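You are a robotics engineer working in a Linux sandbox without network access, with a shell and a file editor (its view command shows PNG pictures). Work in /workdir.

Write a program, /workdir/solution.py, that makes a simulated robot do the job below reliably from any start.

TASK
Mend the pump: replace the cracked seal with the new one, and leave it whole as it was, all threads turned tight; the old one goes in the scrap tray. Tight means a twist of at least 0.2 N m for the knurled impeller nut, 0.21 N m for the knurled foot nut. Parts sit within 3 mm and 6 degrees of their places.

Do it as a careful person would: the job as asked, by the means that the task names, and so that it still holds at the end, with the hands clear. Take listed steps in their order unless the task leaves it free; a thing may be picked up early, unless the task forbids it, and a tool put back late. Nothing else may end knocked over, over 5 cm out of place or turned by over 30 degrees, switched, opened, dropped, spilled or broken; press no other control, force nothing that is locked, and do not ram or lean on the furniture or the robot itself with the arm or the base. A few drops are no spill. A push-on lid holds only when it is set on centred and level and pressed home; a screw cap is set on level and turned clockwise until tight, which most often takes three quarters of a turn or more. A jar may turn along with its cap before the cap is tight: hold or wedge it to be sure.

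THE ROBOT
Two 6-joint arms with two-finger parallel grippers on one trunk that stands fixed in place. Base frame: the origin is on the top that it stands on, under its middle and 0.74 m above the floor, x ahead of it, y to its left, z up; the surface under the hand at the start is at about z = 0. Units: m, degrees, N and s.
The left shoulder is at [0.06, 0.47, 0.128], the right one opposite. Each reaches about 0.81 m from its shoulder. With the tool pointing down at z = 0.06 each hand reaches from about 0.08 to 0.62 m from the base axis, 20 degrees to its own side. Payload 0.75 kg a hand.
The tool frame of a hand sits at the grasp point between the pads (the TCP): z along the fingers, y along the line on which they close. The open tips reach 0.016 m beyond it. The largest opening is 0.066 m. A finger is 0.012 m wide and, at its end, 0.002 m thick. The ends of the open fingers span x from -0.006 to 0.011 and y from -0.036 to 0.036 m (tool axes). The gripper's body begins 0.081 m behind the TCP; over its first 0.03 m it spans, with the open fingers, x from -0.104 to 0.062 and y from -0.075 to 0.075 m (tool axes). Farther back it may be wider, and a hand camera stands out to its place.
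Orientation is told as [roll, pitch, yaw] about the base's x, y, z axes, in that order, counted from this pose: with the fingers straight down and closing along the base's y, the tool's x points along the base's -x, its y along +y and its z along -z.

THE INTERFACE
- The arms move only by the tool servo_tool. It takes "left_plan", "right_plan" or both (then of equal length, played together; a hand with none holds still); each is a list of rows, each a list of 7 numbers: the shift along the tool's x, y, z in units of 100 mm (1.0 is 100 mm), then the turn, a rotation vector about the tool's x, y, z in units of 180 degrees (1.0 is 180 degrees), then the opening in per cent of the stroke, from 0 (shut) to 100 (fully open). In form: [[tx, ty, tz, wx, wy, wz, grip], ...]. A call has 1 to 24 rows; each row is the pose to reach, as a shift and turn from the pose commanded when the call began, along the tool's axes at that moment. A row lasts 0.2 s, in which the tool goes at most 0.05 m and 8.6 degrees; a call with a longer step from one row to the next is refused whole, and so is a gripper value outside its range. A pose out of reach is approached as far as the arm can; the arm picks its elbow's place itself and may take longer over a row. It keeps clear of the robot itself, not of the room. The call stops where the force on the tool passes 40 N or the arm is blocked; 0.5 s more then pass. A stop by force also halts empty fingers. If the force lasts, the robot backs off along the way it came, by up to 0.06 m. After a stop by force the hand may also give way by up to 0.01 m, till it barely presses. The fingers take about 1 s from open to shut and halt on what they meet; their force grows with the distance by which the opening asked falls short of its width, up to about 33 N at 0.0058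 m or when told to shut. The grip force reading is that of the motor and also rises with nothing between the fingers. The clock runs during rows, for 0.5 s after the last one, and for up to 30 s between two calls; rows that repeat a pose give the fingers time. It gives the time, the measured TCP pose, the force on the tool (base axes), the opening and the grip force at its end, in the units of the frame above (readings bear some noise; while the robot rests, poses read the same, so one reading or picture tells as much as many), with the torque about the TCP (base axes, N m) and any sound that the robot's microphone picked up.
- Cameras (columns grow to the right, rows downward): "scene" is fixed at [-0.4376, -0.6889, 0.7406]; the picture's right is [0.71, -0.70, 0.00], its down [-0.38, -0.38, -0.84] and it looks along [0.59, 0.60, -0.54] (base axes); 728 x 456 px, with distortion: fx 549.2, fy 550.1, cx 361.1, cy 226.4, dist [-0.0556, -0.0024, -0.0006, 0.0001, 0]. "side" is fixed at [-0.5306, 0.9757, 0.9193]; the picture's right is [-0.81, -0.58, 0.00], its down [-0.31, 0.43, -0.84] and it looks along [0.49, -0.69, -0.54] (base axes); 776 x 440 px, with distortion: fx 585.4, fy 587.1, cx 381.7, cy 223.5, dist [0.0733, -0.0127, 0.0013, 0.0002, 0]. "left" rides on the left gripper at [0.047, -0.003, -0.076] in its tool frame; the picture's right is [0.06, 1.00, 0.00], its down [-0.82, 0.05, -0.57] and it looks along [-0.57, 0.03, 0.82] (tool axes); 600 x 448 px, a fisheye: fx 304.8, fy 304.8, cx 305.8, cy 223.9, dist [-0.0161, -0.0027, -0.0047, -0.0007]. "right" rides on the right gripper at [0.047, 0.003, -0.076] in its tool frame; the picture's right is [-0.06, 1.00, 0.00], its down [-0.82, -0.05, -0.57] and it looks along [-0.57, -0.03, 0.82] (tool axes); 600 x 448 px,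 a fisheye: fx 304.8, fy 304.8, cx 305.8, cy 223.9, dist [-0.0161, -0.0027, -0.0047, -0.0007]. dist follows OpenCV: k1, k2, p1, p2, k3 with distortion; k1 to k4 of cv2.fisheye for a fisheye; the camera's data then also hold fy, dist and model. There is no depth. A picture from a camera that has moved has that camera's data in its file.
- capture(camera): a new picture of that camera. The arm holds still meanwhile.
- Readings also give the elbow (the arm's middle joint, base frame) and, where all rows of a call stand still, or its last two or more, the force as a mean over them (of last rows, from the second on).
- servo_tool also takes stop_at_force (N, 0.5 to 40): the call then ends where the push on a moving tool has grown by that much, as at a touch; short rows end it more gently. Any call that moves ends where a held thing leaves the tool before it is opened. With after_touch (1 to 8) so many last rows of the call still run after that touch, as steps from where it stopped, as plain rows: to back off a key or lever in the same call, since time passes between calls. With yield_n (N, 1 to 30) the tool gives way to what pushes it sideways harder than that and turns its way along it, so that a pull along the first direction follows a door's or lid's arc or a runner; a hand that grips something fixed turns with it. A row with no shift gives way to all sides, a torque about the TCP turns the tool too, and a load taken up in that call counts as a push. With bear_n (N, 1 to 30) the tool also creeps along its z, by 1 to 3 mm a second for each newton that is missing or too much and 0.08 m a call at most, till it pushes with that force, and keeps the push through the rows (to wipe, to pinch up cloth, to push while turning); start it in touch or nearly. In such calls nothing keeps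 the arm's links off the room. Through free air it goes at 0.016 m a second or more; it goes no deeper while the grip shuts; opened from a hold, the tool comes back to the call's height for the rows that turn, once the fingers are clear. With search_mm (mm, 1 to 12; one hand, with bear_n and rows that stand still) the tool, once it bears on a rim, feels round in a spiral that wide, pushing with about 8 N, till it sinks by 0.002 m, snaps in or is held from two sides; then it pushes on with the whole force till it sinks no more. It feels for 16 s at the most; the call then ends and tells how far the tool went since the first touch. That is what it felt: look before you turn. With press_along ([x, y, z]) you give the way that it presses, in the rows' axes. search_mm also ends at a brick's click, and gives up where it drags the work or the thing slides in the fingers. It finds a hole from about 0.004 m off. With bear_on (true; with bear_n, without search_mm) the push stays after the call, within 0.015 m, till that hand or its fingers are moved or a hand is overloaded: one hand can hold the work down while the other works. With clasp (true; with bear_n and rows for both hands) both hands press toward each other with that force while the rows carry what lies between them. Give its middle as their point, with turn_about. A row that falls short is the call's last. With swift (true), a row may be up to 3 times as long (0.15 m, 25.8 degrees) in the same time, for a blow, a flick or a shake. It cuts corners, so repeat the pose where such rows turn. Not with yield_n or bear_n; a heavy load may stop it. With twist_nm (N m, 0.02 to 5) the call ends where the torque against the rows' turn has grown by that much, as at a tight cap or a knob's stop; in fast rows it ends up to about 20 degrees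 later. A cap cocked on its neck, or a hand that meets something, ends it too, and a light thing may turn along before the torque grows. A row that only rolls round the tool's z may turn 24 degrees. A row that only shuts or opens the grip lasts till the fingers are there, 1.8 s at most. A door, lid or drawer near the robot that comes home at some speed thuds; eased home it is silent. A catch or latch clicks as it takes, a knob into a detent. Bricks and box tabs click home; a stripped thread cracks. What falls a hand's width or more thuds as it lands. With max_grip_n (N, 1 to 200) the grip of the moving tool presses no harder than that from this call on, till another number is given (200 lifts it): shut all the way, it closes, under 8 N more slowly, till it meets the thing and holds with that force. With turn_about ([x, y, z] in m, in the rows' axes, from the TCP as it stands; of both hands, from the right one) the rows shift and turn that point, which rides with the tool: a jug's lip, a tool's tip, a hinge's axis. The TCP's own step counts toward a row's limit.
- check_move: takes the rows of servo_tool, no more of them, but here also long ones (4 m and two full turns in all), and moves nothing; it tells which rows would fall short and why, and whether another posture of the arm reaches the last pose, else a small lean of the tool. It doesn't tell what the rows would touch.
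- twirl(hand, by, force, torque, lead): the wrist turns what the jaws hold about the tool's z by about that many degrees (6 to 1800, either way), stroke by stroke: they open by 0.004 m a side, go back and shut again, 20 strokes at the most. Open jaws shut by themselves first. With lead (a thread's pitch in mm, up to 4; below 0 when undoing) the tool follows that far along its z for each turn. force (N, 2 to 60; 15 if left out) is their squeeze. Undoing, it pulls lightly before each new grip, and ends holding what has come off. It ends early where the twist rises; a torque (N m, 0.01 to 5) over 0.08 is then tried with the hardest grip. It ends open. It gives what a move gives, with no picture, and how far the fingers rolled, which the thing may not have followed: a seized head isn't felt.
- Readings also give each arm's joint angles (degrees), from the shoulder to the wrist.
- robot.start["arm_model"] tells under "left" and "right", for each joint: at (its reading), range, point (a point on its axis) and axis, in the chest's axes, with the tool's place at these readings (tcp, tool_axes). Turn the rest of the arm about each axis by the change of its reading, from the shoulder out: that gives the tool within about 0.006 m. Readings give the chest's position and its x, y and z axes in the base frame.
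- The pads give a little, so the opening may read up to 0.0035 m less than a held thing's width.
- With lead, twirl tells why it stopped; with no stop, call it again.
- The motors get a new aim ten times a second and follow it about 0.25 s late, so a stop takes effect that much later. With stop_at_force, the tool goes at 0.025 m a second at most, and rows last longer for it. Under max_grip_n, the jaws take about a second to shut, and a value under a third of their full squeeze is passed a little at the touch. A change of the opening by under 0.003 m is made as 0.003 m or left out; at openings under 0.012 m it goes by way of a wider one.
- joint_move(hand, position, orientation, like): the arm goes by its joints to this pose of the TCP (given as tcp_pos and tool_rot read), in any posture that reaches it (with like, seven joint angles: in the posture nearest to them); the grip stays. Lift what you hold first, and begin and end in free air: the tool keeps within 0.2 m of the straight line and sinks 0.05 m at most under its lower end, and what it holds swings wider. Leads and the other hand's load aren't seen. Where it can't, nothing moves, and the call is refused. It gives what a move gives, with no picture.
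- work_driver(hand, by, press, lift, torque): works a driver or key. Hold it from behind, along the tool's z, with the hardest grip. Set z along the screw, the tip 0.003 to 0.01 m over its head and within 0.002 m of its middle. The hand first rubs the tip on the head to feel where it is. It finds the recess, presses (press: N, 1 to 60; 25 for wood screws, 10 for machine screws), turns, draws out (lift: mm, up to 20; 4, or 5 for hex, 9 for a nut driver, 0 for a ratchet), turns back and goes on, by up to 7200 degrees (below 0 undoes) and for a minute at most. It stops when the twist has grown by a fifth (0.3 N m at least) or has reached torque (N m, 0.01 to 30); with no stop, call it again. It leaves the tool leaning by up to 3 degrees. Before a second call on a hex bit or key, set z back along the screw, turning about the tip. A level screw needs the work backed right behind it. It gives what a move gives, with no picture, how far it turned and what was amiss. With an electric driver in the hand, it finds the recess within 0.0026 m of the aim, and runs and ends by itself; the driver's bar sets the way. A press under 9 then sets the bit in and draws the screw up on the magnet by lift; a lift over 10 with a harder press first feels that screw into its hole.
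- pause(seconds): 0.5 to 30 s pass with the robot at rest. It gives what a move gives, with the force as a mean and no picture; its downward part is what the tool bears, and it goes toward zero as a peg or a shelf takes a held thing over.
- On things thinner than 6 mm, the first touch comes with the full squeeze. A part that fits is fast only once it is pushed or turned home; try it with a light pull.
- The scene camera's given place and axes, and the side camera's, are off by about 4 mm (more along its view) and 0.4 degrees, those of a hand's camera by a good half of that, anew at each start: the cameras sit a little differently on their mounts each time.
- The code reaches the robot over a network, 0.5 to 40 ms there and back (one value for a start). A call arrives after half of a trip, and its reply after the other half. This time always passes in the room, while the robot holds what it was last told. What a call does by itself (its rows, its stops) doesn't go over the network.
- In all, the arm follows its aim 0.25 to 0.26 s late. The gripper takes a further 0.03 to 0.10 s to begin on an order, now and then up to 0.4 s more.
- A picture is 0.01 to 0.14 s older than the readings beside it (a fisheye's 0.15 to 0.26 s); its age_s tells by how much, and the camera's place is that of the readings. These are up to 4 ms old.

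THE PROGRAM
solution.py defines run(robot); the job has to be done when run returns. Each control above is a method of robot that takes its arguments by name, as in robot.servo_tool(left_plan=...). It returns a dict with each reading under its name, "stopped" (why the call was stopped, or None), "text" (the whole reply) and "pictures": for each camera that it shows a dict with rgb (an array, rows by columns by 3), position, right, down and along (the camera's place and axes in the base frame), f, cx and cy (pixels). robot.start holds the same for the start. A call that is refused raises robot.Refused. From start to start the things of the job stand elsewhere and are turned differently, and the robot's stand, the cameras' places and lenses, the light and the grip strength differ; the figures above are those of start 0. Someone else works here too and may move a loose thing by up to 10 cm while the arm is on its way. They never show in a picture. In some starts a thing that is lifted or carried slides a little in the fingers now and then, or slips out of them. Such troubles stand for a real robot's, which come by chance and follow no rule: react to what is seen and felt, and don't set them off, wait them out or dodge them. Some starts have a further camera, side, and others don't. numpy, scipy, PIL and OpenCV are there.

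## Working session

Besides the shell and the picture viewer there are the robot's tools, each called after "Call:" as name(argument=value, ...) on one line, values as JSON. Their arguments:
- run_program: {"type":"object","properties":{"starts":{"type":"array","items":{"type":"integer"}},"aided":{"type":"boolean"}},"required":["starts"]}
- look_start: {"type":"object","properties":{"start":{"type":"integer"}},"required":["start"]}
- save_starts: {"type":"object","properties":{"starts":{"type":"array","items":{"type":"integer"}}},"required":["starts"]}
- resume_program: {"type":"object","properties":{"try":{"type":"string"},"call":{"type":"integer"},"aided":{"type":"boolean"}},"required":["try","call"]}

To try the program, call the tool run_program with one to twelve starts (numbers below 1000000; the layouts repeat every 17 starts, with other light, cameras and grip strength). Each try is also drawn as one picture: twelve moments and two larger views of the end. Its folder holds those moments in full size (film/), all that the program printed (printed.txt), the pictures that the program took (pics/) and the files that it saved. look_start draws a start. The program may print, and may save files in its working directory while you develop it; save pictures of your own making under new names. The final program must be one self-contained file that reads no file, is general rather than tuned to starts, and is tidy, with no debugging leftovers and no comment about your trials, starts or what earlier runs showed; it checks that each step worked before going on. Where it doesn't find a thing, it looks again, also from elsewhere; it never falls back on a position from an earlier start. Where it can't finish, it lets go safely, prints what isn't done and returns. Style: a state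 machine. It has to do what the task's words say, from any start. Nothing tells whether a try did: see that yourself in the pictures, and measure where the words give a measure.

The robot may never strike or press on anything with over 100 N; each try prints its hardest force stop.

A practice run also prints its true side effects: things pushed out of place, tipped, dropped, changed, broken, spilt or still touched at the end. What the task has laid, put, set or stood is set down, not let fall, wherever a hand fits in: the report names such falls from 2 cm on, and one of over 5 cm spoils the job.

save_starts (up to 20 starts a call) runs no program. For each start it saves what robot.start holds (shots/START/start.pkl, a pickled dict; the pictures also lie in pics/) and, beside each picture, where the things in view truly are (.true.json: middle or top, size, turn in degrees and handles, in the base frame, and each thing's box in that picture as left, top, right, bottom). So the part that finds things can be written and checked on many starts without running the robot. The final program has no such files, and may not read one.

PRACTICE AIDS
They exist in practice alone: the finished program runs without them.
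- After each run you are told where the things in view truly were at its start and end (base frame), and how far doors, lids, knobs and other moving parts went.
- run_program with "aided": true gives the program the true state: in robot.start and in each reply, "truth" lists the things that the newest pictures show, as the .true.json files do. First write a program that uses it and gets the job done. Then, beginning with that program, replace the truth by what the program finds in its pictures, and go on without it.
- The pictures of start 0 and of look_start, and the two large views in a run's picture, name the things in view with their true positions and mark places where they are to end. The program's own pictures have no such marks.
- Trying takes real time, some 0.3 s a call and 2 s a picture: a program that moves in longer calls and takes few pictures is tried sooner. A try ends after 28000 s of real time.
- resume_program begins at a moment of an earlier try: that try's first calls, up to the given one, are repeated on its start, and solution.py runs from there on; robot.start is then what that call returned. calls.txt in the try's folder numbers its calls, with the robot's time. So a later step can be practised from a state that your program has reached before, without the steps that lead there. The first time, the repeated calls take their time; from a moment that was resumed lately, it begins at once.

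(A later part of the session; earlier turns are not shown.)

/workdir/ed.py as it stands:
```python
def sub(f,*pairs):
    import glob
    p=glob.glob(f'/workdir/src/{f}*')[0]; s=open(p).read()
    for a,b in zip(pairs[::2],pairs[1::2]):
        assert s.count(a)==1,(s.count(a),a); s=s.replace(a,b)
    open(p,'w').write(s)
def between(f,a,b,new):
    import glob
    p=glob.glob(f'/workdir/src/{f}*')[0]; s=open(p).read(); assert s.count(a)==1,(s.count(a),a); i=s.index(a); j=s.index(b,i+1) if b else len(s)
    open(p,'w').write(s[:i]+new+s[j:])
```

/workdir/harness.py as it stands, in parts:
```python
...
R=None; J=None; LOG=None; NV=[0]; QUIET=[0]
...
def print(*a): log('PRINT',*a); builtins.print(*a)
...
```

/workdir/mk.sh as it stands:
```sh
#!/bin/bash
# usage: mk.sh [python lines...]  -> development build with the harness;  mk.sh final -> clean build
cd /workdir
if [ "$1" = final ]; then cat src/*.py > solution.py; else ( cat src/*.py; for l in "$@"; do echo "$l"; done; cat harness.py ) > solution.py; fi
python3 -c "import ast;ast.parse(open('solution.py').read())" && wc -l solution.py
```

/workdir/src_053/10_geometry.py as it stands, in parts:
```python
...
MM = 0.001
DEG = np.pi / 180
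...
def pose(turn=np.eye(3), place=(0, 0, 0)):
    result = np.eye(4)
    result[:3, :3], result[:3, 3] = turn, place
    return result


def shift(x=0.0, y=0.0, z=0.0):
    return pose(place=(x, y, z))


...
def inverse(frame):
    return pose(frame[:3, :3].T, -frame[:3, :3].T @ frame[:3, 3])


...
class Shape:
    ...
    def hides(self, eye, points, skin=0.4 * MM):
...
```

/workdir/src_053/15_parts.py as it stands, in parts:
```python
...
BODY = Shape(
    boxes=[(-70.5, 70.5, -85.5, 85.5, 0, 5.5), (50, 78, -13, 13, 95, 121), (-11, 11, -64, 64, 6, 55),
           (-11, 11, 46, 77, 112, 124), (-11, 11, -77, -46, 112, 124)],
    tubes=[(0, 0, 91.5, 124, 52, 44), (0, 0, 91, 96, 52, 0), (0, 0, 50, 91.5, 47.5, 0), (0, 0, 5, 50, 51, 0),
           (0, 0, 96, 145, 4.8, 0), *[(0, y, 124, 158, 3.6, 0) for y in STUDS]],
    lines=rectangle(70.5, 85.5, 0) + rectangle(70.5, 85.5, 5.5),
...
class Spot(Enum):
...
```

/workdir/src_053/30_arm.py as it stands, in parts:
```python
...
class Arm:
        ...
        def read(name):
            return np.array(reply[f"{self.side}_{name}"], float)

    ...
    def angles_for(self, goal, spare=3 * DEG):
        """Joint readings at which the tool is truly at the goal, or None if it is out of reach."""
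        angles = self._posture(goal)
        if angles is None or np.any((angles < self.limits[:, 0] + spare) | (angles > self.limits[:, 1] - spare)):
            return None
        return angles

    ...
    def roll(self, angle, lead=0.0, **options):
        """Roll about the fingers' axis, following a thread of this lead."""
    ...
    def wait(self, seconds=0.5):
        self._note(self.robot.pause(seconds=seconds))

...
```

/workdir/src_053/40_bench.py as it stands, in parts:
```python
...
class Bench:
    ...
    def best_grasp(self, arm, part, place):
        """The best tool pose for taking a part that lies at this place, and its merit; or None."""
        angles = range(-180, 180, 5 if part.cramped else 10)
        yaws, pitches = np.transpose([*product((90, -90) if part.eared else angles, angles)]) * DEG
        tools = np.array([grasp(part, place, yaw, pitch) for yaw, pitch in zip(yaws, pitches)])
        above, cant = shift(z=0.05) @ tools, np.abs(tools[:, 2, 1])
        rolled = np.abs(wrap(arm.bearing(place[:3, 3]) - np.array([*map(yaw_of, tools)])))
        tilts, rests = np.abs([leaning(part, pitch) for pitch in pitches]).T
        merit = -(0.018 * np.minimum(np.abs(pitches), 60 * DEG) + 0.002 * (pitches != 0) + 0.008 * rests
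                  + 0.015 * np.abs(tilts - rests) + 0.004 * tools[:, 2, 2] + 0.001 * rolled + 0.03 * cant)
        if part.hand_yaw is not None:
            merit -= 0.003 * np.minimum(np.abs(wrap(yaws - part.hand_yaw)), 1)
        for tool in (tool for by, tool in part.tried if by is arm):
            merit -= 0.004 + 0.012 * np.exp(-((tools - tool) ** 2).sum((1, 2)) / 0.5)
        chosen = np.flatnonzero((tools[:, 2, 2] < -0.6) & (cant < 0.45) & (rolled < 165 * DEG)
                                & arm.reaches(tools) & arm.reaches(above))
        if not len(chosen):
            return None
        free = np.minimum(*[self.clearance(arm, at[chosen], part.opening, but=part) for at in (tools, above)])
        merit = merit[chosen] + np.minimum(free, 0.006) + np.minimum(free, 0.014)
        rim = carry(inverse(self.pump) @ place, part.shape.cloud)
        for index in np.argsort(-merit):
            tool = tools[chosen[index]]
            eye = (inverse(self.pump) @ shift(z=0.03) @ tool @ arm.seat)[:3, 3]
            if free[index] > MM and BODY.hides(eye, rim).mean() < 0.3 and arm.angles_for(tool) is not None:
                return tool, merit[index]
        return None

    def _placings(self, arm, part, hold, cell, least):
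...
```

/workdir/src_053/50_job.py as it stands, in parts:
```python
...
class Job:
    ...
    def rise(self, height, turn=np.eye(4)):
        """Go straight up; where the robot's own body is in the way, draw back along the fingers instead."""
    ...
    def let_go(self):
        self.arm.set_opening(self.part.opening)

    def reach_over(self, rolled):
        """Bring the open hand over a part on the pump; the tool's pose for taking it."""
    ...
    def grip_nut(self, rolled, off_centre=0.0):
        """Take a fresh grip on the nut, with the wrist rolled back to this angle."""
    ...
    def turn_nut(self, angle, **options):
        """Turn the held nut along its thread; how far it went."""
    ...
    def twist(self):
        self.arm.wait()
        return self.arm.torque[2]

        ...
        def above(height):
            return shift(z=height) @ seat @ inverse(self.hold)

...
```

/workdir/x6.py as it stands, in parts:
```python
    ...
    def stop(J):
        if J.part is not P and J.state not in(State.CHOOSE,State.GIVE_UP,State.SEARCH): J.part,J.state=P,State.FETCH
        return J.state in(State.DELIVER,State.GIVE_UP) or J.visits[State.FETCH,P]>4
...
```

```bash
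cd /workdir && python3 - <<'E'
exec(open('ed.py').read())
sub('40','''            tool = tools[chosen[index]]
            eye = (inverse(self.pump) @ shift(z=0.03) @ tool @ arm.seat)[:3, 3]
            if free[index] > MM and BODY.hides(eye, rim).mean() < 0.3 and arm.angles_for(tool) is not None:
                return tool, merit[index]
''','''            tool = tools[chosen[index]]
            eye = (inverse(self.pump) @ shift(z=0.03) @ tool @ arm.seat)[:3, 3]
            if (free[index] > MM and BODY.hides(eye, rim).mean() < 0.3
                    and all(arm.angles_for(at) is not None for at in (tool, above[chosen[index]]))):
                return tool, merit[index]
''')
E
python3 lint.py; diff -r src src_053; ./mk.sh
```

```text
diff -r src/40_bench.py src_053/40_bench.py
213,214c213
<             if (free[index] > MM and BODY.hides(eye, rim).mean() < 0.3
<                     and all(arm.angles_for(at) is not None for at in (tool, above[chosen[index]]))):
---
>             if free[index] > MM and BODY.hides(eye, rim).mean() < 0.3 and arm.angles_for(tool) is not None:
2150 solution.py
```

Call:
run_program(starts=[151,152,153,154,155,156,157,158,159,160,161,162])

```text
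start 151: the program ran to its end; ended at 1404 s after 1055 calls; force stops 0; side effects: none; picture: runs/054_start151/film.png
truly, at the start (base frame, m): new seal middle [0.006, -0.195, 0.007], turned 39.0 degrees; suction plate middle [0.145, 0.1, 0.134], turned -90.0 degrees; strainer basket middle [0.145, 0.1, 0.15], turned -90.0 degrees; stud spacer middle [0.145, 0.166, 0.137], turned -90.0 degrees; stud spacer middle [0.145, 0.034, 0.137], turned -90.0 degrees; knurled foot nut middle [0.145, 0.166, 0.161], turned -90.0 degrees; knurled foot nut middle [0.145, 0.034, 0.161], turned -90.0 degrees; scrap tray top [0.175, -0.111, 0.008], turned 70.0 degrees; drainage pump leaflet middle [0.381, 0.384, 0.133], turned -69.0 degrees; scrap tray middle [0.175, -0.111, 0.022], turned 70.0 degrees
truly, at the end (base frame, m): new seal middle [0.145, 0.099, 0.103], turned -144.0 degrees; suction plate middle [0.144, 0.099, 0.134], turned -90.0 degrees; strainer basket middle [0.145, 0.099, 0.15], turned -90.0 degrees; stud spacer middle [0.144, 0.166, 0.137], turned -99.0 degrees; stud spacer middle [0.144, 0.033, 0.137], turned -92.0 degrees; knurled foot nut middle [0.145, 0.166, 0.161], turned -38.0 degrees; knurled foot nut middle [0.145, 0.034, 0.161], turned -24.0 degrees; cracked seal middle [0.167, -0.088, 0.015], turned -63.0 degrees; scrap tray top [0.175, -0.111, 0.008], turned 70.0 degrees; drainage pump leaflet middle [0.381, 0.384, 0.133], turned -69.0 degrees
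impeller nut: tightened to 0.35 N m
fetch: the spacer is not where it was
foot nut: tightened to 0.40 N m
foot nut: tightened to 0.33 N m
UNDONE 0 troubles 1 t 1404 real 1625

start 152: the program ran to its end; ended at 1454 s after 1057 calls; force stops 0; side effects: none; picture: runs/054_start152/film.png
truly, at the start (base frame, m): new seal middle [0.119, -0.145, 0.007], turned 159.0 degrees; suction plate middle [0.145, 0.05, 0.134], turned -90.0 degrees; strainer basket middle [0.145, 0.05, 0.15], turned -90.0 degrees; stud spacer middle [0.145, 0.116, 0.137], turned -90.0 degrees; stud spacer middle [0.145, -0.016, 0.137], turned -90.0 degrees; knurled foot nut middle [0.145, 0.116, 0.161], turned -90.0 degrees; knurled foot nut middle [0.145, -0.016, 0.161], turned -90.0 degrees; scrap tray top [0.22, -0.21, 0.008], turned -90.0 degrees; scrap tray middle [0.22, -0.21, 0.022], turned -90.0 degrees; drainage pump leaflet middle [0.443, 0.346, 0.133], turned -100.0 degrees
truly, at the end (base frame, m): new seal middle [0.145, 0.05, 0.103], turned 142.0 degrees; suction plate middle [0.145, 0.049, 0.134], turned -90.0 degrees; strainer basket middle [0.145, 0.049, 0.15], turned -90.0 degrees; stud spacer middle [0.144, 0.116, 0.137], turned -91.0 degrees; stud spacer middle [0.146, -0.016, 0.137], turned -88.0 degrees; knurled foot nut middle [0.145, 0.116, 0.161], turned -39.0 degrees; knurled foot nut middle [0.145, -0.016, 0.161], turned 112.0 degrees; cracked seal middle [0.225, -0.209, 0.015], turned 36.0 degrees; scrap tray top [0.22, -0.21, 0.008], turned -90.0 degrees; drainage pump leaflet middle [0.443, 0.346, 0.133], turned -100.0 degrees; scrap tray middle [0.22, -0.21, 0.022], turned -90.0 degrees
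impeller nut: tightened to 0.36 N m
fit: stopped in row 5 (left hand): the held thing left the tool; the commanded pose is now the measured one
foot nut: tightened to 0.45 N m
screw_down: the foot nut does not catch its thread
foot nut: tightened to 0.33 N m
UNDONE 0 troubles 2 t 1454 real 1765

start 153: the program ran to its end; ended at 1332 s after 1005 calls; force stops 0; side effects: none; picture: runs/054_start153/film.png
truly, at the start (base frame, m): new seal middle [0.129, -0.019, 0.007], turned -75.0 degrees; suction plate middle [0.095, 0.1, 0.134], turned -90.0 degrees; strainer basket middle [0.095, 0.1, 0.15], turned -90.0 degrees; stud spacer middle [0.095, 0.166, 0.137], turned -90.0 degrees; stud spacer middle [0.095, 0.034, 0.137], turned -90.0 degrees; knurled foot nut middle [0.095, 0.166, 0.161], turned -90.0 degrees; knurled foot nut middle [0.095, 0.034, 0.161], turned -90.0 degrees; scrap tray top [0.06, -0.172, 0.008], turned 178.0 degrees; drainage pump leaflet middle [0.334, 0.3, 0.133], turned -96.0 degrees
truly, at the end (base frame, m): new seal middle [0.095, 0.1, 0.103], turned -68.0 degrees; suction plate middle [0.095, 0.1, 0.134], turned -89.0 degrees; strainer basket middle [0.095, 0.1, 0.15], turned -90.0 degrees; stud spacer middle [0.095, 0.166, 0.137], turned -114.0 degrees; stud spacer middle [0.095, 0.035, 0.137], turned -116.0 degrees; knurled foot nut middle [0.095, 0.166, 0.161], turned -40.0 degrees; knurled foot nut middle [0.095, 0.034, 0.161], turned -48.0 degrees; cracked seal middle [0.061, -0.173, 0.015], turned 99.0 degrees; scrap tray top [0.06, -0.172, 0.008], turned 178.0 degrees; drainage pump leaflet middle [0.334, 0.3, 0.133], turned -96.0 degrees
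impeller nut: tightened to 0.37 N m
foot nut: tightened to 0.35 N m
foot nut: tightened to 0.34 N m
UNDONE 0 troubles 0 t 1332 real 1667

start 154: the program ran to its end; ended at 1319 s after 957 calls; force stops 0; side effects: none; picture: runs/054_start154/film.png
truly, at the start (base frame, m): new seal middle [0.1, -0.162, 0.007], turned 75.0 degrees; suction plate middle [0.145, 0.0, 0.134], turned -90.0 degrees; strainer basket middle [0.145, 0.0, 0.15], turned -90.0 degrees; stud spacer middle [0.145, -0.066, 0.137], turned -90.0 degrees; knurled foot nut middle [0.145, 0.066, 0.161], turned -90.0 degrees; knurled foot nut middle [0.145, -0.066, 0.161], turned -90.0 degrees; scrap tray top [0.22, -0.26, 0.008], turned -90.0 degrees; drainage pump leaflet middle [0.51, 0.341, 0.133], turned -89.0 degrees; scrap tray middle [0.22, -0.26, 0.022], turned -90.0 degrees
truly, at the end (base frame, m): new seal middle [0.145, 0.0, 0.103], turned 75.0 degrees; suction plate middle [0.145, -0.001, 0.134], turned -90.0 degrees; strainer basket middle [0.145, 0.0, 0.15], turned -90.0 degrees; stud spacer middle [0.145, 0.066, 0.137], turned -92.0 degrees; stud spacer middle [0.145, -0.067, 0.137], turned -87.0 degrees; knurled foot nut middle [0.145, 0.066, 0.161], turned -63.0 degrees; knurled foot nut middle [0.145, -0.066, 0.161], turned -33.0 degrees; cracked seal middle [0.217, -0.26, 0.015], turned -115.0 degrees; scrap tray top [0.22, -0.26, 0.008], turned -90.0 degrees; drainage pump leaflet middle [0.51, 0.341, 0.133], turned -89.0 degrees; scrap tray middle [0.22, -0.26, 0.022], turned -90.0 degrees
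impeller nut: tightened to 0.35 N m
foot nut: tightened to 0.38 N m
foot nut: tightened to 0.36 N m
UNDONE 0 troubles 0 t 1319 real 1621

start 155: the program ran to its end; ended at 1327 s after 1008 calls; force stops 0; side effects: none; picture: runs/054_start155/film.png
truly, at the start (base frame, m): new seal middle [0.115, -0.084, 0.007], turned 142.0 degrees; suction plate middle [0.145, 0.05, 0.134], turned -90.0 degrees; strainer basket middle [0.145, 0.05, 0.15], turned -90.0 degrees; stud spacer middle [0.145, 0.116, 0.137], turned -90.0 degrees; stud spacer middle [0.145, -0.016, 0.137], turned -90.0 degrees; knurled foot nut middle [0.145, 0.116, 0.161], turned -90.0 degrees; knurled foot nut middle [0.145, -0.016, 0.161], turned -90.0 degrees; scrap tray top [0.22, -0.21, 0.008], turned -90.0 degrees; scrap tray middle [0.22, -0.21, 0.022], turned -90.0 degrees; drainage pump leaflet middle [0.587, 0.232, 0.133], turned -92.0 degrees
truly, at the end (base frame, m): new seal middle [0.145, 0.049, 0.103], turned 141.0 degrees; suction plate middle [0.145, 0.049, 0.134], turned -90.0 degrees; strainer basket middle [0.146, 0.05, 0.15], turned -90.0 degrees; stud spacer middle [0.144, 0.116, 0.137], turned -92.0 degrees; stud spacer middle [0.145, -0.017, 0.137], turned -89.0 degrees; knurled foot nut middle [0.145, 0.116, 0.161], turned -28.0 degrees; knurled foot nut middle [0.145, -0.016, 0.161], turned -39.0 degrees; cracked seal middle [0.221, -0.21, 0.015], turned 46.0 degrees; scrap tray top [0.22, -0.21, 0.008], turned -90.0 degrees; scrap tray middle [0.22, -0.21, 0.022], turned -90.0 degrees; drainage pump leaflet middle [0.587, 0.232, 0.133], turned -92.0 degrees
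impeller nut: tightened to 0.33 N m
foot nut: tightened to 0.33 N m
foot nut: tightened to 0.41 N m
UNDONE 0 troubles 0 t 1327 real 1550

start 156: the program ran to its end; ended at 1263 s after 950 calls; force stops 0; side effects: none; picture: runs/054_start156/film.png
truly, at the start (base frame, m): new seal middle [0.042, -0.161, 0.007], turned -124.0 degrees; suction plate middle [0.145, 0.0, 0.134], turned -90.0 degrees; strainer basket middle [0.145, 0.0, 0.15], turned -90.0 degrees; stud spacer middle [0.145, 0.066, 0.137], turned -90.0 degrees; stud spacer middle [0.145, -0.066, 0.137], turned -90.0 degrees; knurled foot nut middle [0.145, 0.066, 0.161], turned -90.0 degrees; knurled foot nut middle [0.145, -0.066, 0.161], turned -90.0 degrees; scrap tray top [0.176, -0.213, 0.008], turned -80.0 degrees; scrap tray middle [0.176, -0.213, 0.022], turned -80.0 degrees; drainage pump leaflet middle [0.517, 0.208, 0.133], turned -90.0 degrees
truly, at the end (base frame, m): new seal middle [0.145, 0.0, 0.103], turned -125.0 degrees; suction plate middle [0.146, -0.001, 0.134], turned -90.0 degrees; strainer basket middle [0.145, -0.001, 0.15], turned -90.0 degrees; stud spacer middle [0.145, 0.066, 0.137], turned -89.0 degrees; knurled foot nut middle [0.145, 0.066, 0.161], turned -29.0 degrees; knurled foot nut middle [0.145, -0.066, 0.161], turned -33.0 degrees; cracked seal middle [0.176, -0.211, 0.015], turned -103.0 degrees; scrap tray top [0.176, -0.213, 0.008], turned -80.0 degrees; drainage pump leaflet middle [0.517, 0.208, 0.133], turned -90.0 degrees; scrap tray middle [0.176, -0.213, 0.022], turned -80.0 degrees
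impeller nut: tightened to 0.37 N m
foot nut: tightened to 0.35 N m
foot nut: tightened to 0.39 N m
UNDONE 0 troubles 0 t 1263 real 1496

start 157: the program ran to its end; ended at 1167 s after 511 calls; force stops 0; side effects: rp plate on the floor; picture: runs/054_start157/film.png
truly, at the start (base frame, m): new seal middle [0.065, -0.202, 0.007], turned 114.0 degrees; suction plate middle [0.145, 0.05, 0.134], turned -90.0 degrees; strainer basket middle [0.145, 0.05, 0.15], turned -90.0 degrees; stud spacer middle [0.145, 0.116, 0.137], turned -90.0 degrees; stud spacer middle [0.145, -0.016, 0.137], turned -90.0 degrees; knurled foot nut middle [0.145, 0.116, 0.161], turned -90.0 degrees; knurled foot nut middle [0.145, -0.016, 0.161], turned -90.0 degrees; scrap tray top [0.22, -0.21, 0.008], turned -90.0 degrees; scrap tray middle [0.22, -0.21, 0.022], turned -90.0 degrees; drainage pump leaflet middle [0.417, 0.267, 0.133], turned -101.0 degrees
truly, at the end (base frame, m): new seal middle [0.065, -0.202, 0.007], turned 114.0 degrees; open impeller middle [0.145, 0.05, 0.122], turned -90.0 degrees; suction plate middle [-0.861, 0.262, -0.73], turned 49.0 degrees; strainer basket middle [0.181, 0.218, 0.02], turned 26.0 degrees; stud spacer middle [0.201, -0.073, 0.007], turned 112.0 degrees; knurled foot nut middle [0.253, 0.157, 0.013], turned -163.0 degrees; knurled foot nut middle [0.111, -0.088, 0.013], turned -53.0 degrees; knurled impeller nut middle [0.145, 0.05, 0.141], turned -90.0 degrees; scrap tray top [0.22, -0.21, 0.008], turned -90.0 degrees; drainage pump leaflet middle [0.417, 0.267, 0.133], turned -101.0 degrees; scrap tray middle [0.22, -0.21, 0.022], turned -90.0 degrees
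park: stopped in row 4 (left hand): the held thing left the tool; the commanded pose is now the measured one
search: the suction plate is nowhere to be seen
UNDONE 8 troubles 1 t 1167 real 1509

start 158: the program ran to its end; ended at 1288 s after 968 calls; force stops 0; side effects: none; picture: runs/054_start158/film.png
truly, at the start (base frame, m): new seal middle [0.124, 0.033, 0.007], turned 28.0 degrees; suction plate middle [0.145, 0.15, 0.134], turned -90.0 degrees; strainer basket middle [0.145, 0.15, 0.15], turned -90.0 degrees; stud spacer middle [0.145, 0.216, 0.137], turned -90.0 degrees; stud spacer middle [0.145, 0.084, 0.137], turned -90.0 degrees; knurled foot nut middle [0.145, 0.216, 0.161], turned -90.0 degrees; knurled foot nut middle [0.145, 0.084, 0.161], turned -90.0 degrees; scrap tray top [0.22, -0.11, 0.008], turned -90.0 degrees; drainage pump leaflet middle [0.547, 0.376, 0.133], turned -97.0 degrees
truly, at the end (base frame, m): new seal middle [0.145, 0.149, 0.103], turned 26.0 degrees; suction plate middle [0.144, 0.15, 0.134], turned -90.0 degrees; strainer basket middle [0.144, 0.15, 0.15], turned -90.0 degrees; stud spacer middle [0.145, 0.217, 0.137], turned -91.0 degrees; stud spacer middle [0.145, 0.085, 0.137], turned -93.0 degrees; knurled foot nut middle [0.145, 0.216, 0.161], turned -44.0 degrees; knurled foot nut middle [0.145, 0.084, 0.161], turned -40.0 degrees; cracked seal middle [0.222, -0.072, 0.015], turned 60.0 degrees; scrap tray top [0.22, -0.11, 0.008], turned -90.0 degrees; drainage pump leaflet middle [0.547, 0.376, 0.133], turned -97.0 degrees
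impeller nut: tightened to 0.35 N m
foot nut: tightened to 0.51 N m
foot nut: tightened to 0.38 N m
UNDONE 0 troubles 0 t 1288 real 1538

start 159: the program ran to its end; ended at 1364 s after 1038 calls; force stops 0; side effects: none; picture: runs/054_start159/film.png
truly, at the start (base frame, m): new seal middle [0.011, -0.202, 0.007], turned -144.0 degrees; suction plate middle [0.145, 0.1, 0.134], turned -90.0 degrees; strainer basket middle [0.145, 0.1, 0.15], turned -90.0 degrees; stud spacer middle [0.145, 0.166, 0.137], turned -90.0 degrees; stud spacer middle [0.145, 0.034, 0.137], turned -90.0 degrees; knurled foot nut middle [0.145, 0.166, 0.161], turned -90.0 degrees; knurled foot nut middle [0.145, 0.034, 0.161], turned -90.0 degrees; scrap tray top [0.179, -0.095, 0.008], turned 76.0 degrees; drainage pump leaflet middle [0.6, 0.321, 0.133], turned -75.0 degrees; scrap tray middle [0.179, -0.095, 0.022], turned 76.0 degrees
truly, at the end (base frame, m): new seal middle [0.145, 0.1, 0.103], turned 35.0 degrees; suction plate middle [0.145, 0.1, 0.134], turned -90.0 degrees; strainer basket middle [0.145, 0.101, 0.15], turned -90.0 degrees; stud spacer middle [0.145, 0.167, 0.137], turned -89.0 degrees; stud spacer middle [0.145, 0.035, 0.137], turned -91.0 degrees; knurled foot nut middle [0.145, 0.166, 0.161], turned -28.0 degrees; knurled foot nut middle [0.145, 0.034, 0.161], turned -27.0 degrees; cracked seal middle [0.178, -0.093, 0.015], turned -9.0 degrees; scrap tray top [0.179, -0.095, 0.008], turned 76.0 degrees; drainage pump leaflet middle [0.6, 0.321, 0.133], turned -75.0 degrees
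impeller nut: tightened to 0.32 N m
foot nut: tightened to 0.37 N m
foot nut: tightened to 0.33 N m
UNDONE 0 troubles 0 t 1364 real 1588

start 160: the program ran to its end; ended at 1370 s after 1024 calls; force stops 0; side effects: none; picture: runs/054_start160/film.png
truly, at the start (base frame, m): new seal middle [0.245, -0.016, 0.007], turned 109.0 degrees; suction plate middle [0.145, 0.1, 0.134], turned -90.0 degrees; strainer basket middle [0.145, 0.1, 0.15], turned -90.0 degrees; stud spacer middle [0.145, 0.166, 0.137], turned -90.0 degrees; stud spacer middle [0.145, 0.034, 0.137], turned -90.0 degrees; knurled foot nut middle [0.145, 0.166, 0.161], turned -90.0 degrees; knurled foot nut middle [0.145, 0.034, 0.161], turned -90.0 degrees; scrap tray top [0.22, -0.16, 0.008], turned -90.0 degrees; drainage pump leaflet middle [0.431, 0.428, 0.133], turned -87.0 degrees; scrap tray middle [0.22, -0.16, 0.022], turned -90.0 degrees
truly, at the end (base frame, m): suction plate middle [0.145, 0.099, 0.134], turned -90.0 degrees; strainer basket middle [0.145, 0.099, 0.15], turned -90.0 degrees; stud spacer middle [0.145, 0.165, 0.137], turned -92.0 degrees; stud spacer middle [0.145, 0.033, 0.137], turned -89.0 degrees; knurled foot nut middle [0.145, 0.166, 0.161], turned -34.0 degrees; knurled foot nut middle [0.145, 0.034, 0.161], turned -26.0 degrees; cracked seal middle [0.223, -0.159, 0.015], turned 48.0 degrees; scrap tray top [0.22, -0.16, 0.008], turned -90.0 degrees; drainage pump leaflet middle [0.431, 0.428, 0.133], turned -87.0 degrees
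impeller nut: tightened to 0.35 N m
foot nut: tightened to 0.35 N m
screw_down: the foot nut does not catch its thread
foot nut: tightened to 0.35 N m
UNDONE 0 troubles 1 t 1370 real 1623

start 161: the program ran to its end; ended at 1368 s after 1015 calls; force stops 0; side effects: none; picture: runs/054_start161/film.png
truly, at the start (base frame, m): new seal middle [0.072, -0.084, 0.007], turned -12.0 degrees; suction plate middle [0.095, 0.1, 0.134], turned -90.0 degrees; strainer basket middle [0.095, 0.1, 0.15], turned -90.0 degrees; stud spacer middle [0.095, 0.166, 0.137], turned -90.0 degrees; stud spacer middle [0.095, 0.034, 0.137], turned -90.0 degrees; knurled foot nut middle [0.095, 0.166, 0.161], turned -90.0 degrees; knurled foot nut middle [0.095, 0.034, 0.161], turned -90.0 degrees; scrap tray top [0.17, -0.16, 0.008], turned -90.0 degrees; drainage pump leaflet middle [0.362, 0.467, 0.133], turned -109.0 degrees
truly, at the end (base frame, m): new seal middle [0.095, 0.099, 0.103], turned -11.0 degrees; suction plate middle [0.095, 0.099, 0.134], turned -90.0 degrees; strainer basket middle [0.096, 0.099, 0.15], turned -90.0 degrees; stud spacer middle [0.094, 0.165, 0.137], turned -91.0 degrees; stud spacer middle [0.095, 0.035, 0.137], turned -90.0 degrees; knurled foot nut middle [0.095, 0.166, 0.161], turned -43.0 degrees; knurled foot nut middle [0.095, 0.034, 0.161], turned -38.0 degrees; cracked seal middle [0.17, -0.16, 0.015], turned 52.0 degrees; scrap tray top [0.17, -0.16, 0.008], turned -90.0 degrees; drainage pump leaflet middle [0.362, 0.467, 0.133], turned -109.0 degrees
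impeller nut: tightened to 0.32 N m
screw_down: the foot nut does not catch its thread
foot nut: tightened to 0.45 N m
foot nut: tightened to 0.34 N m
UNDONE 0 troubles 1 t 1368 real 1700

start 162: the program ran to its end; ended at 1521 s after 1152 calls; force stops 0; side effects: none; picture: runs/054_start162/film.png
truly, at the start (base frame, m): new seal middle [0.091, 0.1, 0.007], turned 52.0 degrees; suction plate middle [0.145, 0.0, 0.134], turned -90.0 degrees; strainer basket middle [0.145, 0.0, 0.15], turned -90.0 degrees; stud spacer middle [0.145, 0.066, 0.137], turned -90.0 degrees; stud spacer middle [0.145, -0.066, 0.137], turned -90.0 degrees; knurled foot nut middle [0.145, 0.066, 0.161], turned -90.0 degrees; knurled foot nut middle [0.145, -0.066, 0.161], turned -90.0 degrees; scrap tray top [0.22, -0.26, 0.008], turned -90.0 degrees; drainage pump leaflet middle [0.479, 0.178, 0.133], turned -97.0 degrees; scrap tray middle [0.22, -0.26, 0.022], turned -90.0 degrees
truly, at the end (base frame, m): new seal middle [0.145, 0.0, 0.103], turned -153.0 degrees; suction plate middle [0.144, -0.001, 0.134], turned -90.0 degrees; strainer basket middle [0.145, -0.001, 0.15], turned -90.0 degrees; stud spacer middle [0.144, 0.065, 0.137], turned -90.0 degrees; stud spacer middle [0.145, -0.065, 0.137], turned -89.0 degrees; knurled foot nut middle [0.145, 0.066, 0.161], turned -11.0 degrees; knurled foot nut middle [0.145, -0.066, 0.161], turned -36.0 degrees; cracked seal middle [0.224, -0.258, 0.015], turned -116.0 degrees; scrap tray top [0.22, -0.26, 0.008], turned -90.0 degrees; scrap tray middle [0.22, -0.26, 0.022], turned -90.0 degrees; drainage pump leaflet middle [0.479, 0.178, 0.133], turned -97.0 degrees
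fit: stopped in row 4 (right hand): the held thing left the tool; the commanded pose is now the measured one
fetch: the impeller is not where it was
impeller nut: tightened to 0.32 N m
foot nut: tightened to 0.36 N m
foot nut: tightened to 0.37 N m
UNDONE 0 troubles 2 t 1521 real 1737
```

```bash
cd /workdir; awk '/== LIFT_OFF suction/{f=1} f' runs/054_start157/log.txt | grep -v "  fit " | head -30 | cut -c1-200; ls runs/054_start157 runs/054_start157/film; grep -nE "^ *(30[0-9]|31[0-9]|32[0-9]|29[0-9])[ .:]" runs/054_start157/calls.txt | cut -c1-220 | head -40
```

```text
 341    518 == LIFT_OFF suction plate [601s]
 347    525   look left [145.  50. 172.] rolled 15 tilt 0
 351    529     settle 0.0 0.1 2.1 -0.3 -0.2 -0.3
 352    531     shut w 45.3 z 151.0 grip 32.6 [ 3.  -9.   2.3]
 353    532     push 0.5 0.4 -5.4 0.9 0.0 0.1 z 190.7 F [ 0.4 -1.5 -8.6]
 353    532 == PARK suction plate [616s]
 355    535    !! servo_tool heard: thud
 355    535    !! servo_tool stopped in row 4 (left hand): the held thing left the tool; the commanded pose is now the measured one
 355    535 PRINT park: stopped in row 4 (left hand): the held thing left the tool; the commanded pose is now the measured one
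 355    535 == RECOVER suction plate [620s]
 358    538     push 0.1 0.3 -0.9 0.1 -0.0 0.0 z 243.8 F [ 0.4  2.7 -7.2]
 358    538 == SEARCH suction plate [623s]
 362    542   look left [ 50. 206. 149.] rolled 3 tilt 0
 367    568   look left [181. 134. 194.] rolled 99 tilt 0
 372    591   look left [-80. 131. 154.] rolled -91 tilt 1
 372    591     find suction plate 372 [ 68.  39. 146.] 25 merit -0.03 0.57 0.41 clutter 0.76
 378    622   look left [171.  28. 246.] rolled 156 tilt 1
 383    650   look left [ 28. 309. 151.] rolled -47 tilt 14
 387    675   look left [122.  25. 230.] rolled 51 tilt 1
 391    697   look left [ 94.  29. 191.] rolled 4 tilt 0
 395    718   look left [181.  59. 247.] rolled 98 tilt 0
 400    747   look left [179. 327. 149.] rolled -95 tilt 1
 407    770   look left [222. -45. 145.] rolled 155 tilt 1
 414    803   look left [ 98. 217. 149.] rolled -46 tilt 1
 419    830   look right [   8. -124.  138.] rolled 47 tilt 3
 423    857   look right [117. -15. 238.] rolled -3 tilt 16
 428    886   look left [351. 236. 219.] rolled 99 tilt 14
 432    893   look left [121.  41. 249.] rolled -91 tilt 1
 436    919   look left [ 66.  56. 223.] rolled 4 tilt 0
 440    923   look left [228. 275. 150.] rolled 4 tilt 1
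runs/054_start157:
calls.txt
cams.pkl
film
film.png
log.txt
pics
printed.txt
solution.py
states
views

runs/054_start157/film:
00_0s.png
01_31s.png
02_72s.png
03_114s.png
04_164s.png
05_238s.png
06_368s.png
07_506s.png
08_695s.png
09_854s.png
10_1016s.png
11_1167s.png
290:290 457.3 s capture
291:291 459.9 s servo_tool
292:292 461.0 s servo_tool
293:293 464.3 s servo_tool
294:294 465.0 s servo_tool
295:295 466.0 s pause
296:296 466.0 s capture
297:297 467.0 s servo_tool
298:298 468.5 s servo_tool
299:299 469.7 s servo_tool
300:300 470.7 s servo_tool
301:301 475.6 s servo_tool
302:302 476.9 s servo_tool
303:303 477.9 s pause
304:304 477.9 s capture
305:305 480.4 s servo_tool
306:306 481.3 s servo_tool
307:307 482.2 s servo_tool
308:308 483.1 s servo_tool
309:309 484.0 s servo_tool
310:310 484.9 s servo_tool
311:311 486.3 s servo_tool
312:312 487.4 s servo_tool
313:313 488.4 s pause
314:314 488.4 s capture
315:315 489.2 s servo_tool
316:316 492.2 s servo_tool
317:317 493.5 s servo_tool
318:318 496.3 s servo_tool
319:319 497.0 s servo_tool
320:320 498.0 s pause
321:321 498.0 s capture
322:322 499.1 s servo_tool
323:323 500.0 s servo_tool
324:324 501.3 s servo_tool
325:325 502.4 s servo_tool
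326:326 503.4 s servo_tool
327:327 505.0 s servo_tool
328:328 506.3 s servo_tool
329:329 507.3 s pause
```

```bash
cd /workdir && grep -E "== (WITHDRAW|CHECK impeller nut|FETCH suction)|PRINT" runs/054_start161/log.txt; ls runs/054_start161/states | tail -4
cat > x8.py <<'E'
def tyaw(p):
    tr=R.capture(camera=J.arm.side).get('truth') or []
    tr=[t for t in tr if 'nut' in t['name']]
    c=lambda t: np.array(t.get('centre') or t.get('middle'))
    t=min(tr,key=lambda t: np.linalg.norm(c(t)[:2]-p.pose[:2,3])) if tr else None
    return t and [v for k,v in t.items() if 'turn' in k or 'yaw' in k]
for p in [q for q in J.bench.stack if q.tight and q.spot is Spot.PUMP and (q.name=='foot nut' or globals().get('IMP'))]:
    J.part=p; J.reach_over(-40*DEG); a=J.arm
    J.let_go(); a.roll(-40*DEG-a.rolled); a.roll(8*DEG,0); fr=J.twist()
    J.grip_nut(-32*DEG,off_centre=2*MM); out=[(0,round(J.twist()-fr,2),tyaw(p))]
    for k in range(14):
        J.turn_nut(1.5*DEG); tq=J.twist()-fr; out.append((round(a.rolled/DEG,1),round(tq,2),tyaw(p)))
        if tq>0.45: break
    builtins.print(p.name,'friction',round(fr,2),' '.join(f'{float(r)}/{float(t)}/{y}' for r,t,y in out))
    J.let_go(); J.rise(0.05)
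E
```

```text
 656    919 PRINT impeller nut: tightened to 0.32 N m
 656    919 == CHECK impeller nut [1181s]
 660    922 == FETCH suction plate [1187s]
 866   1134 PRINT screw_down: the foot nut does not catch its thread
 926   1238 PRINT foot nut: tightened to 0.45 N m
1009   1361 PRINT foot nut: tightened to 0.34 N m
1013   1364 == WITHDRAW None [1696s]
1015   1368 PRINT UNDONE 0 troubles 1 t 1368 real 1700
0966.pkl
1000.pkl
1009.pkl
1013.pkl
```

```bash
cd /workdir && ./mk.sh "RESUME=('054_start161',1013)" "EXP='x8.py'"
```

```text
2152 solution.py
```

Call:
resume_program(try="runs/054_start161", call=1013, aided=true)

```text
start 161: the program ran to its end; ended at 1439 s after 107 calls; force stops 0; side effects: none; picture: runs/055_start161/film.png
truly, at the start (base frame, m): new seal middle [0.072, -0.084, 0.007], turned -12.0 degrees; suction plate middle [0.095, 0.1, 0.134], turned -90.0 degrees; strainer basket middle [0.095, 0.1, 0.15], turned -90.0 degrees; stud spacer middle [0.095, 0.166, 0.137], turned -90.0 degrees; stud spacer middle [0.095, 0.034, 0.137], turned -90.0 degrees; knurled foot nut middle [0.095, 0.166, 0.161], turned -90.0 degrees; knurled foot nut middle [0.095, 0.034, 0.161], turned -90.0 degrees; scrap tray top [0.17, -0.16, 0.008], turned -90.0 degrees; drainage pump leaflet middle [0.362, 0.467, 0.133], turned -109.0 degrees
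truly, at the end (base frame, m): new seal middle [0.095, 0.099, 0.103], turned -11.0 degrees; suction plate middle [0.095, 0.099, 0.134], turned -90.0 degrees; strainer basket middle [0.096, 0.099, 0.15], turned -90.0 degrees; stud spacer middle [0.094, 0.165, 0.137], turned -91.0 degrees; stud spacer middle [0.095, 0.035, 0.137], turned -90.0 degrees; knurled foot nut middle [0.095, 0.166, 0.161], turned -48.0 degrees; knurled foot nut middle [0.095, 0.034, 0.161], turned -50.0 degrees; cracked seal middle [0.17, -0.16, 0.015], turned 52.0 degrees; scrap tray top [0.17, -0.16, 0.008], turned -90.0 degrees; scrap tray middle [0.17, -0.16, 0.022], turned -90.0 degrees
foot nut friction 0.03 0.0/-0.03/[-43.0] -30.2/0.13/[-43.0] -29.5/0.29/[-44.0] -28.1/0.34/[-44.0] -26.8/0.36/[-45.0] -25.0/0.35/[-45.0] -23.6/0.33/[-46.0] -21.8/0.26/[-46.0] -20.3/0.33/[-46.0] -19.1/0.33/[-47.0] -17.8/0.39/[-47.0] -16.5/0.46/[-48.0]
foot nut friction 0.03 0.0/0.0/[-38.0] -32.3/0.22/[-39.0] -30.9/0.21/[-39.0] -30.0/0.2/[-39.0] -28.6/0.25/[-40.0] -27.4/0.27/[-40.0] -25.6/0.33/[-41.0] -24.3/0.31/[-42.0] -23.0/0.38/[-43.0] -21.9/0.37/[-44.0] -20.2/0.35/[-45.0] -18.7/0.42/[-46.0] -17.4/0.39/[-48.0] -16.0/0.43/[-48.0] -14.8/0.44/[-49.0]
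```

```bash
cd /workdir && ./mk.sh "RESUME=('054_start161',660)" "EXP='x8.py'" "IMP=1"
```

```text
2153 solution.py
```

Call:
resume_program(try="runs/054_start161", call=660, aided=true)

```text
start 161: the program ran to its end; ended at 962 s after 57 calls; force stops 0; side effects: none; picture: runs/056_start161/film.png
truly, at the start (base frame, m): new seal middle [0.072, -0.084, 0.007], turned -12.0 degrees; suction plate middle [0.095, 0.1, 0.134], turned -90.0 degrees; strainer basket middle [0.095, 0.1, 0.15], turned -90.0 degrees; stud spacer middle [0.095, 0.166, 0.137], turned -90.0 degrees; stud spacer middle [0.095, 0.034, 0.137], turned -90.0 degrees; knurled foot nut middle [0.095, 0.166, 0.161], turned -90.0 degrees; knurled foot nut middle [0.095, 0.034, 0.161], turned -90.0 degrees; scrap tray top [0.17, -0.16, 0.008], turned -90.0 degrees; drainage pump leaflet middle [0.362, 0.467, 0.133], turned -109.0 degrees
truly, at the end (base frame, m): new seal middle [0.095, 0.099, 0.103], turned -13.0 degrees; open impeller middle [0.095, 0.1, 0.122], turned -94.0 degrees; suction plate middle [0.109, 0.273, 0.01], turned 42.0 degrees; strainer basket middle [0.263, 0.136, 0.02], turned -29.0 degrees; stud spacer middle [0.364, 0.089, 0.007], turned -58.0 degrees; stud spacer middle [0.158, -0.027, 0.007], turned -84.0 degrees; knurled foot nut middle [0.373, 0.14, 0.013], turned -144.0 degrees; knurled foot nut middle [0.313, 0.049, 0.013], turned -155.0 degrees; knurled impeller nut middle [0.095, 0.1, 0.141], turned -46.0 degrees; cracked seal middle [0.17, -0.16, 0.015], turned 52.0 degrees; scrap tray top [0.17, -0.16, 0.008], turned -90.0 degrees; scrap tray middle [0.17, -0.16, 0.022], turned -90.0 degrees
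impeller nut friction 0.03 0.0/-0.09/[-38.0] -30.6/0.07/[-38.0] -29.1/0.09/[-38.0] -27.7/0.08/[-39.0] -26.3/0.1/[-39.0] -25.0/0.13/[-39.0] -23.7/0.17/[-40.0] -22.3/0.22/[-40.0] -21.1/0.16/[-41.0] -19.7/0.22/[-42.0] -18.2/0.25/[-43.0] -17.2/0.28/[-43.0] -15.7/0.34/[-45.0] -14.4/0.35/[-45.0] -12.8/0.35/[-46.0]
```

```bash
cd /workdir && cat > x9.py <<'E'
def tyaw(p):
    tr=R.capture(camera=J.arm.side).get('truth') or []
    tr=[t for t in tr if 'nut' in t['name']]
    c=lambda t: np.array(t.get('centre') or t.get('middle'))
    t=min(tr,key=lambda t: np.linalg.norm(c(t)[:2]-p.pose[:2,3])) if tr else None
    return t and [v for k,v in t.items() if 'turn' in k or 'yaw' in k][0]
p=[q for q in J.bench.stack if q.tight and q.spot is Spot.PUMP][-1]
J.part=p; J.reach_over(-40*DEG); a=J.arm
J.let_go(); a.roll(-40*DEG-a.rolled); a.roll(8*DEG,0); fr=J.twist(); a.roll(-8*DEG,0); fb=J.twist()
builtins.print(p.name,'friction fwd',fr,'back',fb)
def series(name,step,n,stop=lambda t:False):
    out=[]
    for k in range(n):
        if step: J.turn_nut(step*DEG)
        else: a.wait(2)
        out.append(f'{a.rolled/DEG:.0f}/{a.torque[2]:.2f}/{tyaw(p):.0f}')
        if stop(a.torque[2]): break
    builtins.print(name,' '.join(out))
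J.grip_nut(-32*DEG,off_centre=2*MM)
builtins.print('grip',R.last[a.side+'_grasp_force'],tyaw(p))
series('back',-3,28)
series('fwd',3,globals().get('NF',50))
series('hold',0,5)
J.let_go(); J.rise(0.05)
E
./mk.sh "RESUME=('054_start161',660)" "EXP='x9.py'"
```

```text
2152 solution.py
```

Call:
resume_program(try="runs/054_start161", call=660, aided=true)

```text
start 161: the program ran to its end; ended at 1013 s after 184 calls; force stops 0; side effects: none; picture: runs/057_start161/film.png
truly, at the start (base frame, m): new seal middle [0.072, -0.084, 0.007], turned -12.0 degrees; suction plate middle [0.095, 0.1, 0.134], turned -90.0 degrees; strainer basket middle [0.095, 0.1, 0.15], turned -90.0 degrees; stud spacer middle [0.095, 0.166, 0.137], turned -90.0 degrees; stud spacer middle [0.095, 0.034, 0.137], turned -90.0 degrees; knurled foot nut middle [0.095, 0.166, 0.161], turned -90.0 degrees; knurled foot nut middle [0.095, 0.034, 0.161], turned -90.0 degrees; scrap tray top [0.17, -0.16, 0.008], turned -90.0 degrees; drainage pump leaflet middle [0.362, 0.467, 0.133], turned -109.0 degrees
truly, at the end (base frame, m): open impeller middle [0.095, 0.1, 0.122], turned -94.0 degrees; suction plate middle [0.109, 0.273, 0.01], turned 42.0 degrees; strainer basket middle [0.263, 0.136, 0.02], turned -29.0 degrees; stud spacer middle [0.364, 0.089, 0.007], turned -58.0 degrees; stud spacer middle [0.158, -0.027, 0.007], turned -84.0 degrees; knurled foot nut middle [0.373, 0.14, 0.013], turned -144.0 degrees; knurled foot nut middle [0.313, 0.049, 0.013], turned -155.0 degrees; knurled impeller nut middle [0.095, 0.1, 0.141], turned -58.0 degrees; cracked seal middle [0.17, -0.16, 0.015], turned 52.0 degrees; scrap tray top [0.17, -0.16, 0.008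], turned -90.0 degrees; scrap tray middle [0.17, -0.16, 0.022], turned -90.0 degrees
impeller nut friction fwd 0.01 back 0.01
grip 33.1 -38.0
back -33/-0.26/-37 -36/-0.14/-34 -40/-0.15/-30 -43/-0.07/-27 -46/-0.16/-24 -49/-0.14/-21 -52/-0.09/-18 -55/-0.13/-15 -58/-0.13/-12 -61/-0.07/-9 -64/-0.09/-6 -67/-0.08/-3 -70/-0.10/1 -73/-0.10/3 -76/-0.13/6 -79/-0.10/9 -82/-0.07/13 -85/-0.10/15 -88/-0.04/19 -91/-0.07/22 -94/-0.07/25 -97/-0.07/28 -100/-0.11/31 -103/-0.08/34 -106/-0.08/37 -109/-0.11/40 -112/-0.06/43 -115/-0.12/46
fwd -113/0.02/44 -110/0.03/41 -107/0.03/38 -104/-0.03/35 -101/0.10/32 -98/0.03/29 -95/0.08/26 -92/0.02/23 -89/0.02/20 -86/0.08/18 -83/0.09/14 -80/0.04/12 -77/0.00/8 -74/0.10/6 -71/0.12/3 -68/-0.01/0 -65/0.03/-3 -62/0.06/-6 -59/0.03/-9 -56/0.05/-12 -53/0.04/-15 -50/0.08/-18 -47/0.10/-21 -45/0.10/-23 -41/0.10/-27 -39/0.13/-29 -36/0.17/-32 -33/0.20/-35 -29/0.14/-36 -26/0.08/-36 -24/0.22/-36 -21/0.24/-38 -19/0.29/-40 -16/0.31/-43 -13/0.47/-45 -11/0.56/-47 -8/0.57/-49 -5/0.65/-51 -3/0.75/-52 -1/0.80/-54 2/0.79/-55 6/0.65/-56 9/0.62/-56 13/0.60/-56 16/0.55/-57 18/0.62/-57 22/0.51/-57 26/0.33/-57 29/0.36/-57 32/0.43/-58
hold 33/0.32/-58 33/0.27/-58 33/0.25/-58 33/0.20/-58 33/0.22/-58
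```

```bash
cd /workdir && grep -E "!!" runs/057_start161/log.txt; grep -lE "crack" runs/*/log.txt | head -0; grep -hE "heard" runs/*/log.txt | sed 's/.*heard//' | sort | uniq -c; awk '/== TIGHTEN impeller/{f=1} /== CHECK impeller nut/{f=0} f' runs/054_start161/log.txt | cut -c1-140; grep -B3 "== TIGHTEN impeller" runs/054_start161/log.txt | cut -c1-140;  ./mk.sh "RESUME=('054_start161',1013)" "EXP='x9.py'" "NF=56"
```

```text
     33 : thud
      1 : thud, thud, thud, thud
 646    908 == TIGHTEN impeller nut [1169s]
 650    913     twist 0.01
 652    915     settle 0.2 0.0 0.5 -0.3 -0.8 0.2
 653    916     shut w 24.4 z 154.8 grip 32.9 [ 0.  -3.  -0.6]
 654    917     roll 3 -> -31 T 0.14 w 24.4 [ 81.7  96.2 154.8] [ 0.3  2.9 -0.8]
 655    918     roll 3 -> -28 T 0.21 w 24.4 [ 81.7  96.2 154.8] [-0.7 -0.2  0.5]
 656    919     roll 3 -> -26 T 0.33 w 24.4 [ 81.6  96.2 154.7] [-0.2 -5.   2.6]
 656    919 PRINT impeller nut: tightened to 0.32 N m
 645    904     shut w 24.9 z 155.3 grip 33.0 [ 0.1  8.7 -0.4]
 646    908    !! servo_tool stopped in row 14 (left hand): the torque grew by the amount asked; the commanded pose is now the measured one
 646    908     roll 320 -> 115 T -0.13 w 24.2 [ 80.7  97.6 154.8] [ 0.8  0.5 -0.4]
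 646    908 == TIGHTEN impeller nut [1169s]
2153 solution.py
```

Call:
resume_program(try="runs/054_start161", call=1013, aided=true)

```text
start 161: the program ran to its end; ended at 1460 s after 196 calls; force stops 0; side effects: none; picture: runs/058_start161/film.png
truly, at the start (base frame, m): new seal middle [0.072, -0.084, 0.007], turned -12.0 degrees; suction plate middle [0.095, 0.1, 0.134], turned -90.0 degrees; strainer basket middle [0.095, 0.1, 0.15], turned -90.0 degrees; stud spacer middle [0.095, 0.166, 0.137], turned -90.0 degrees; stud spacer middle [0.095, 0.034, 0.137], turned -90.0 degrees; knurled foot nut middle [0.095, 0.166, 0.161], turned -90.0 degrees; knurled foot nut middle [0.095, 0.034, 0.161], turned -90.0 degrees; scrap tray top [0.17, -0.16, 0.008], turned -90.0 degrees; drainage pump leaflet middle [0.362, 0.467, 0.133], turned -109.0 degrees
truly, at the end (base frame, m): suction plate middle [0.095, 0.099, 0.134], turned -90.0 degrees; strainer basket middle [0.096, 0.099, 0.15], turned -90.0 degrees; stud spacer middle [0.094, 0.165, 0.137], turned -91.0 degrees; stud spacer middle [0.095, 0.035, 0.137], turned -90.0 degrees; knurled foot nut middle [0.095, 0.166, 0.161], turned -43.0 degrees; knurled foot nut middle [0.095, 0.034, 0.161], turned -68.0 degrees; cracked seal middle [0.17, -0.16, 0.015], turned 52.0 degrees; scrap tray top [0.17, -0.16, 0.008], turned -90.0 degrees; scrap tray middle [0.17, -0.16, 0.022], turned -90.0 degrees
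foot nut friction fwd 0.06 back -0.01
grip 33.1 -38.0
back -33/-0.33/-37 -36/-0.26/-34 -39/-0.22/-31 -43/-0.20/-28 -46/-0.12/-25 -49/-0.13/-22 -52/-0.12/-19 -56/-0.07/-15 -58/-0.07/-12 -61/-0.09/-9 -64/-0.07/-6 -67/-0.07/-3 -70/-0.05/0 -74/-0.03/3 -77/-0.06/6 -79/-0.05/9 -83/-0.08/12 -85/-0.05/15 -89/-0.07/19 -92/-0.04/22 -95/0.01/24 -98/-0.06/28 -100/-0.02/30 -104/-0.07/34 -106/-0.06/36 -110/-0.05/40 -112/-0.04/43 -116/0.01/46
fwd -114/0.05/44 -111/0.04/41 -108/0.01/38 -104/0.03/35 -102/0.04/32 -99/0.05/29 -96/0.04/26 -93/0.05/23 -90/0.06/20 -87/0.01/17 -84/0.04/14 -81/0.02/11 -78/0.00/8 -75/0.05/5 -72/0.02/2 -69/0.05/0 -66/0.01/-3 -63/0.05/-7 -60/0.05/-9 -57/0.09/-12 -54/0.07/-15 -51/0.10/-18 -48/0.15/-21 -46/0.18/-23 -43/0.21/-26 -40/0.23/-29 -37/0.23/-32 -34/0.34/-35 -32/0.34/-37 -29/0.40/-39 -26/0.43/-42 -23/0.48/-44 -20/0.50/-46 -18/0.54/-48 -15/0.60/-50 -12/0.63/-52 -10/0.65/-54 -7/0.72/-57 -4/0.77/-59 -1/0.78/-61 1/0.85/-62 5/0.69/-63 9/0.71/-64 12/0.69/-64 15/0.60/-64 18/0.56/-64 22/0.47/-65 25/0.41/-65 28/0.46/-65 30/0.61/-65 32/0.74/-65 35/0.81/-65 38/0.78/-66 42/0.65/-66 45/0.67/-66 48/0.60/-66
hold 49/0.46/-67 49/0.39/-67 50/0.39/-67 50/0.35/-68 50/0.27/-68
```

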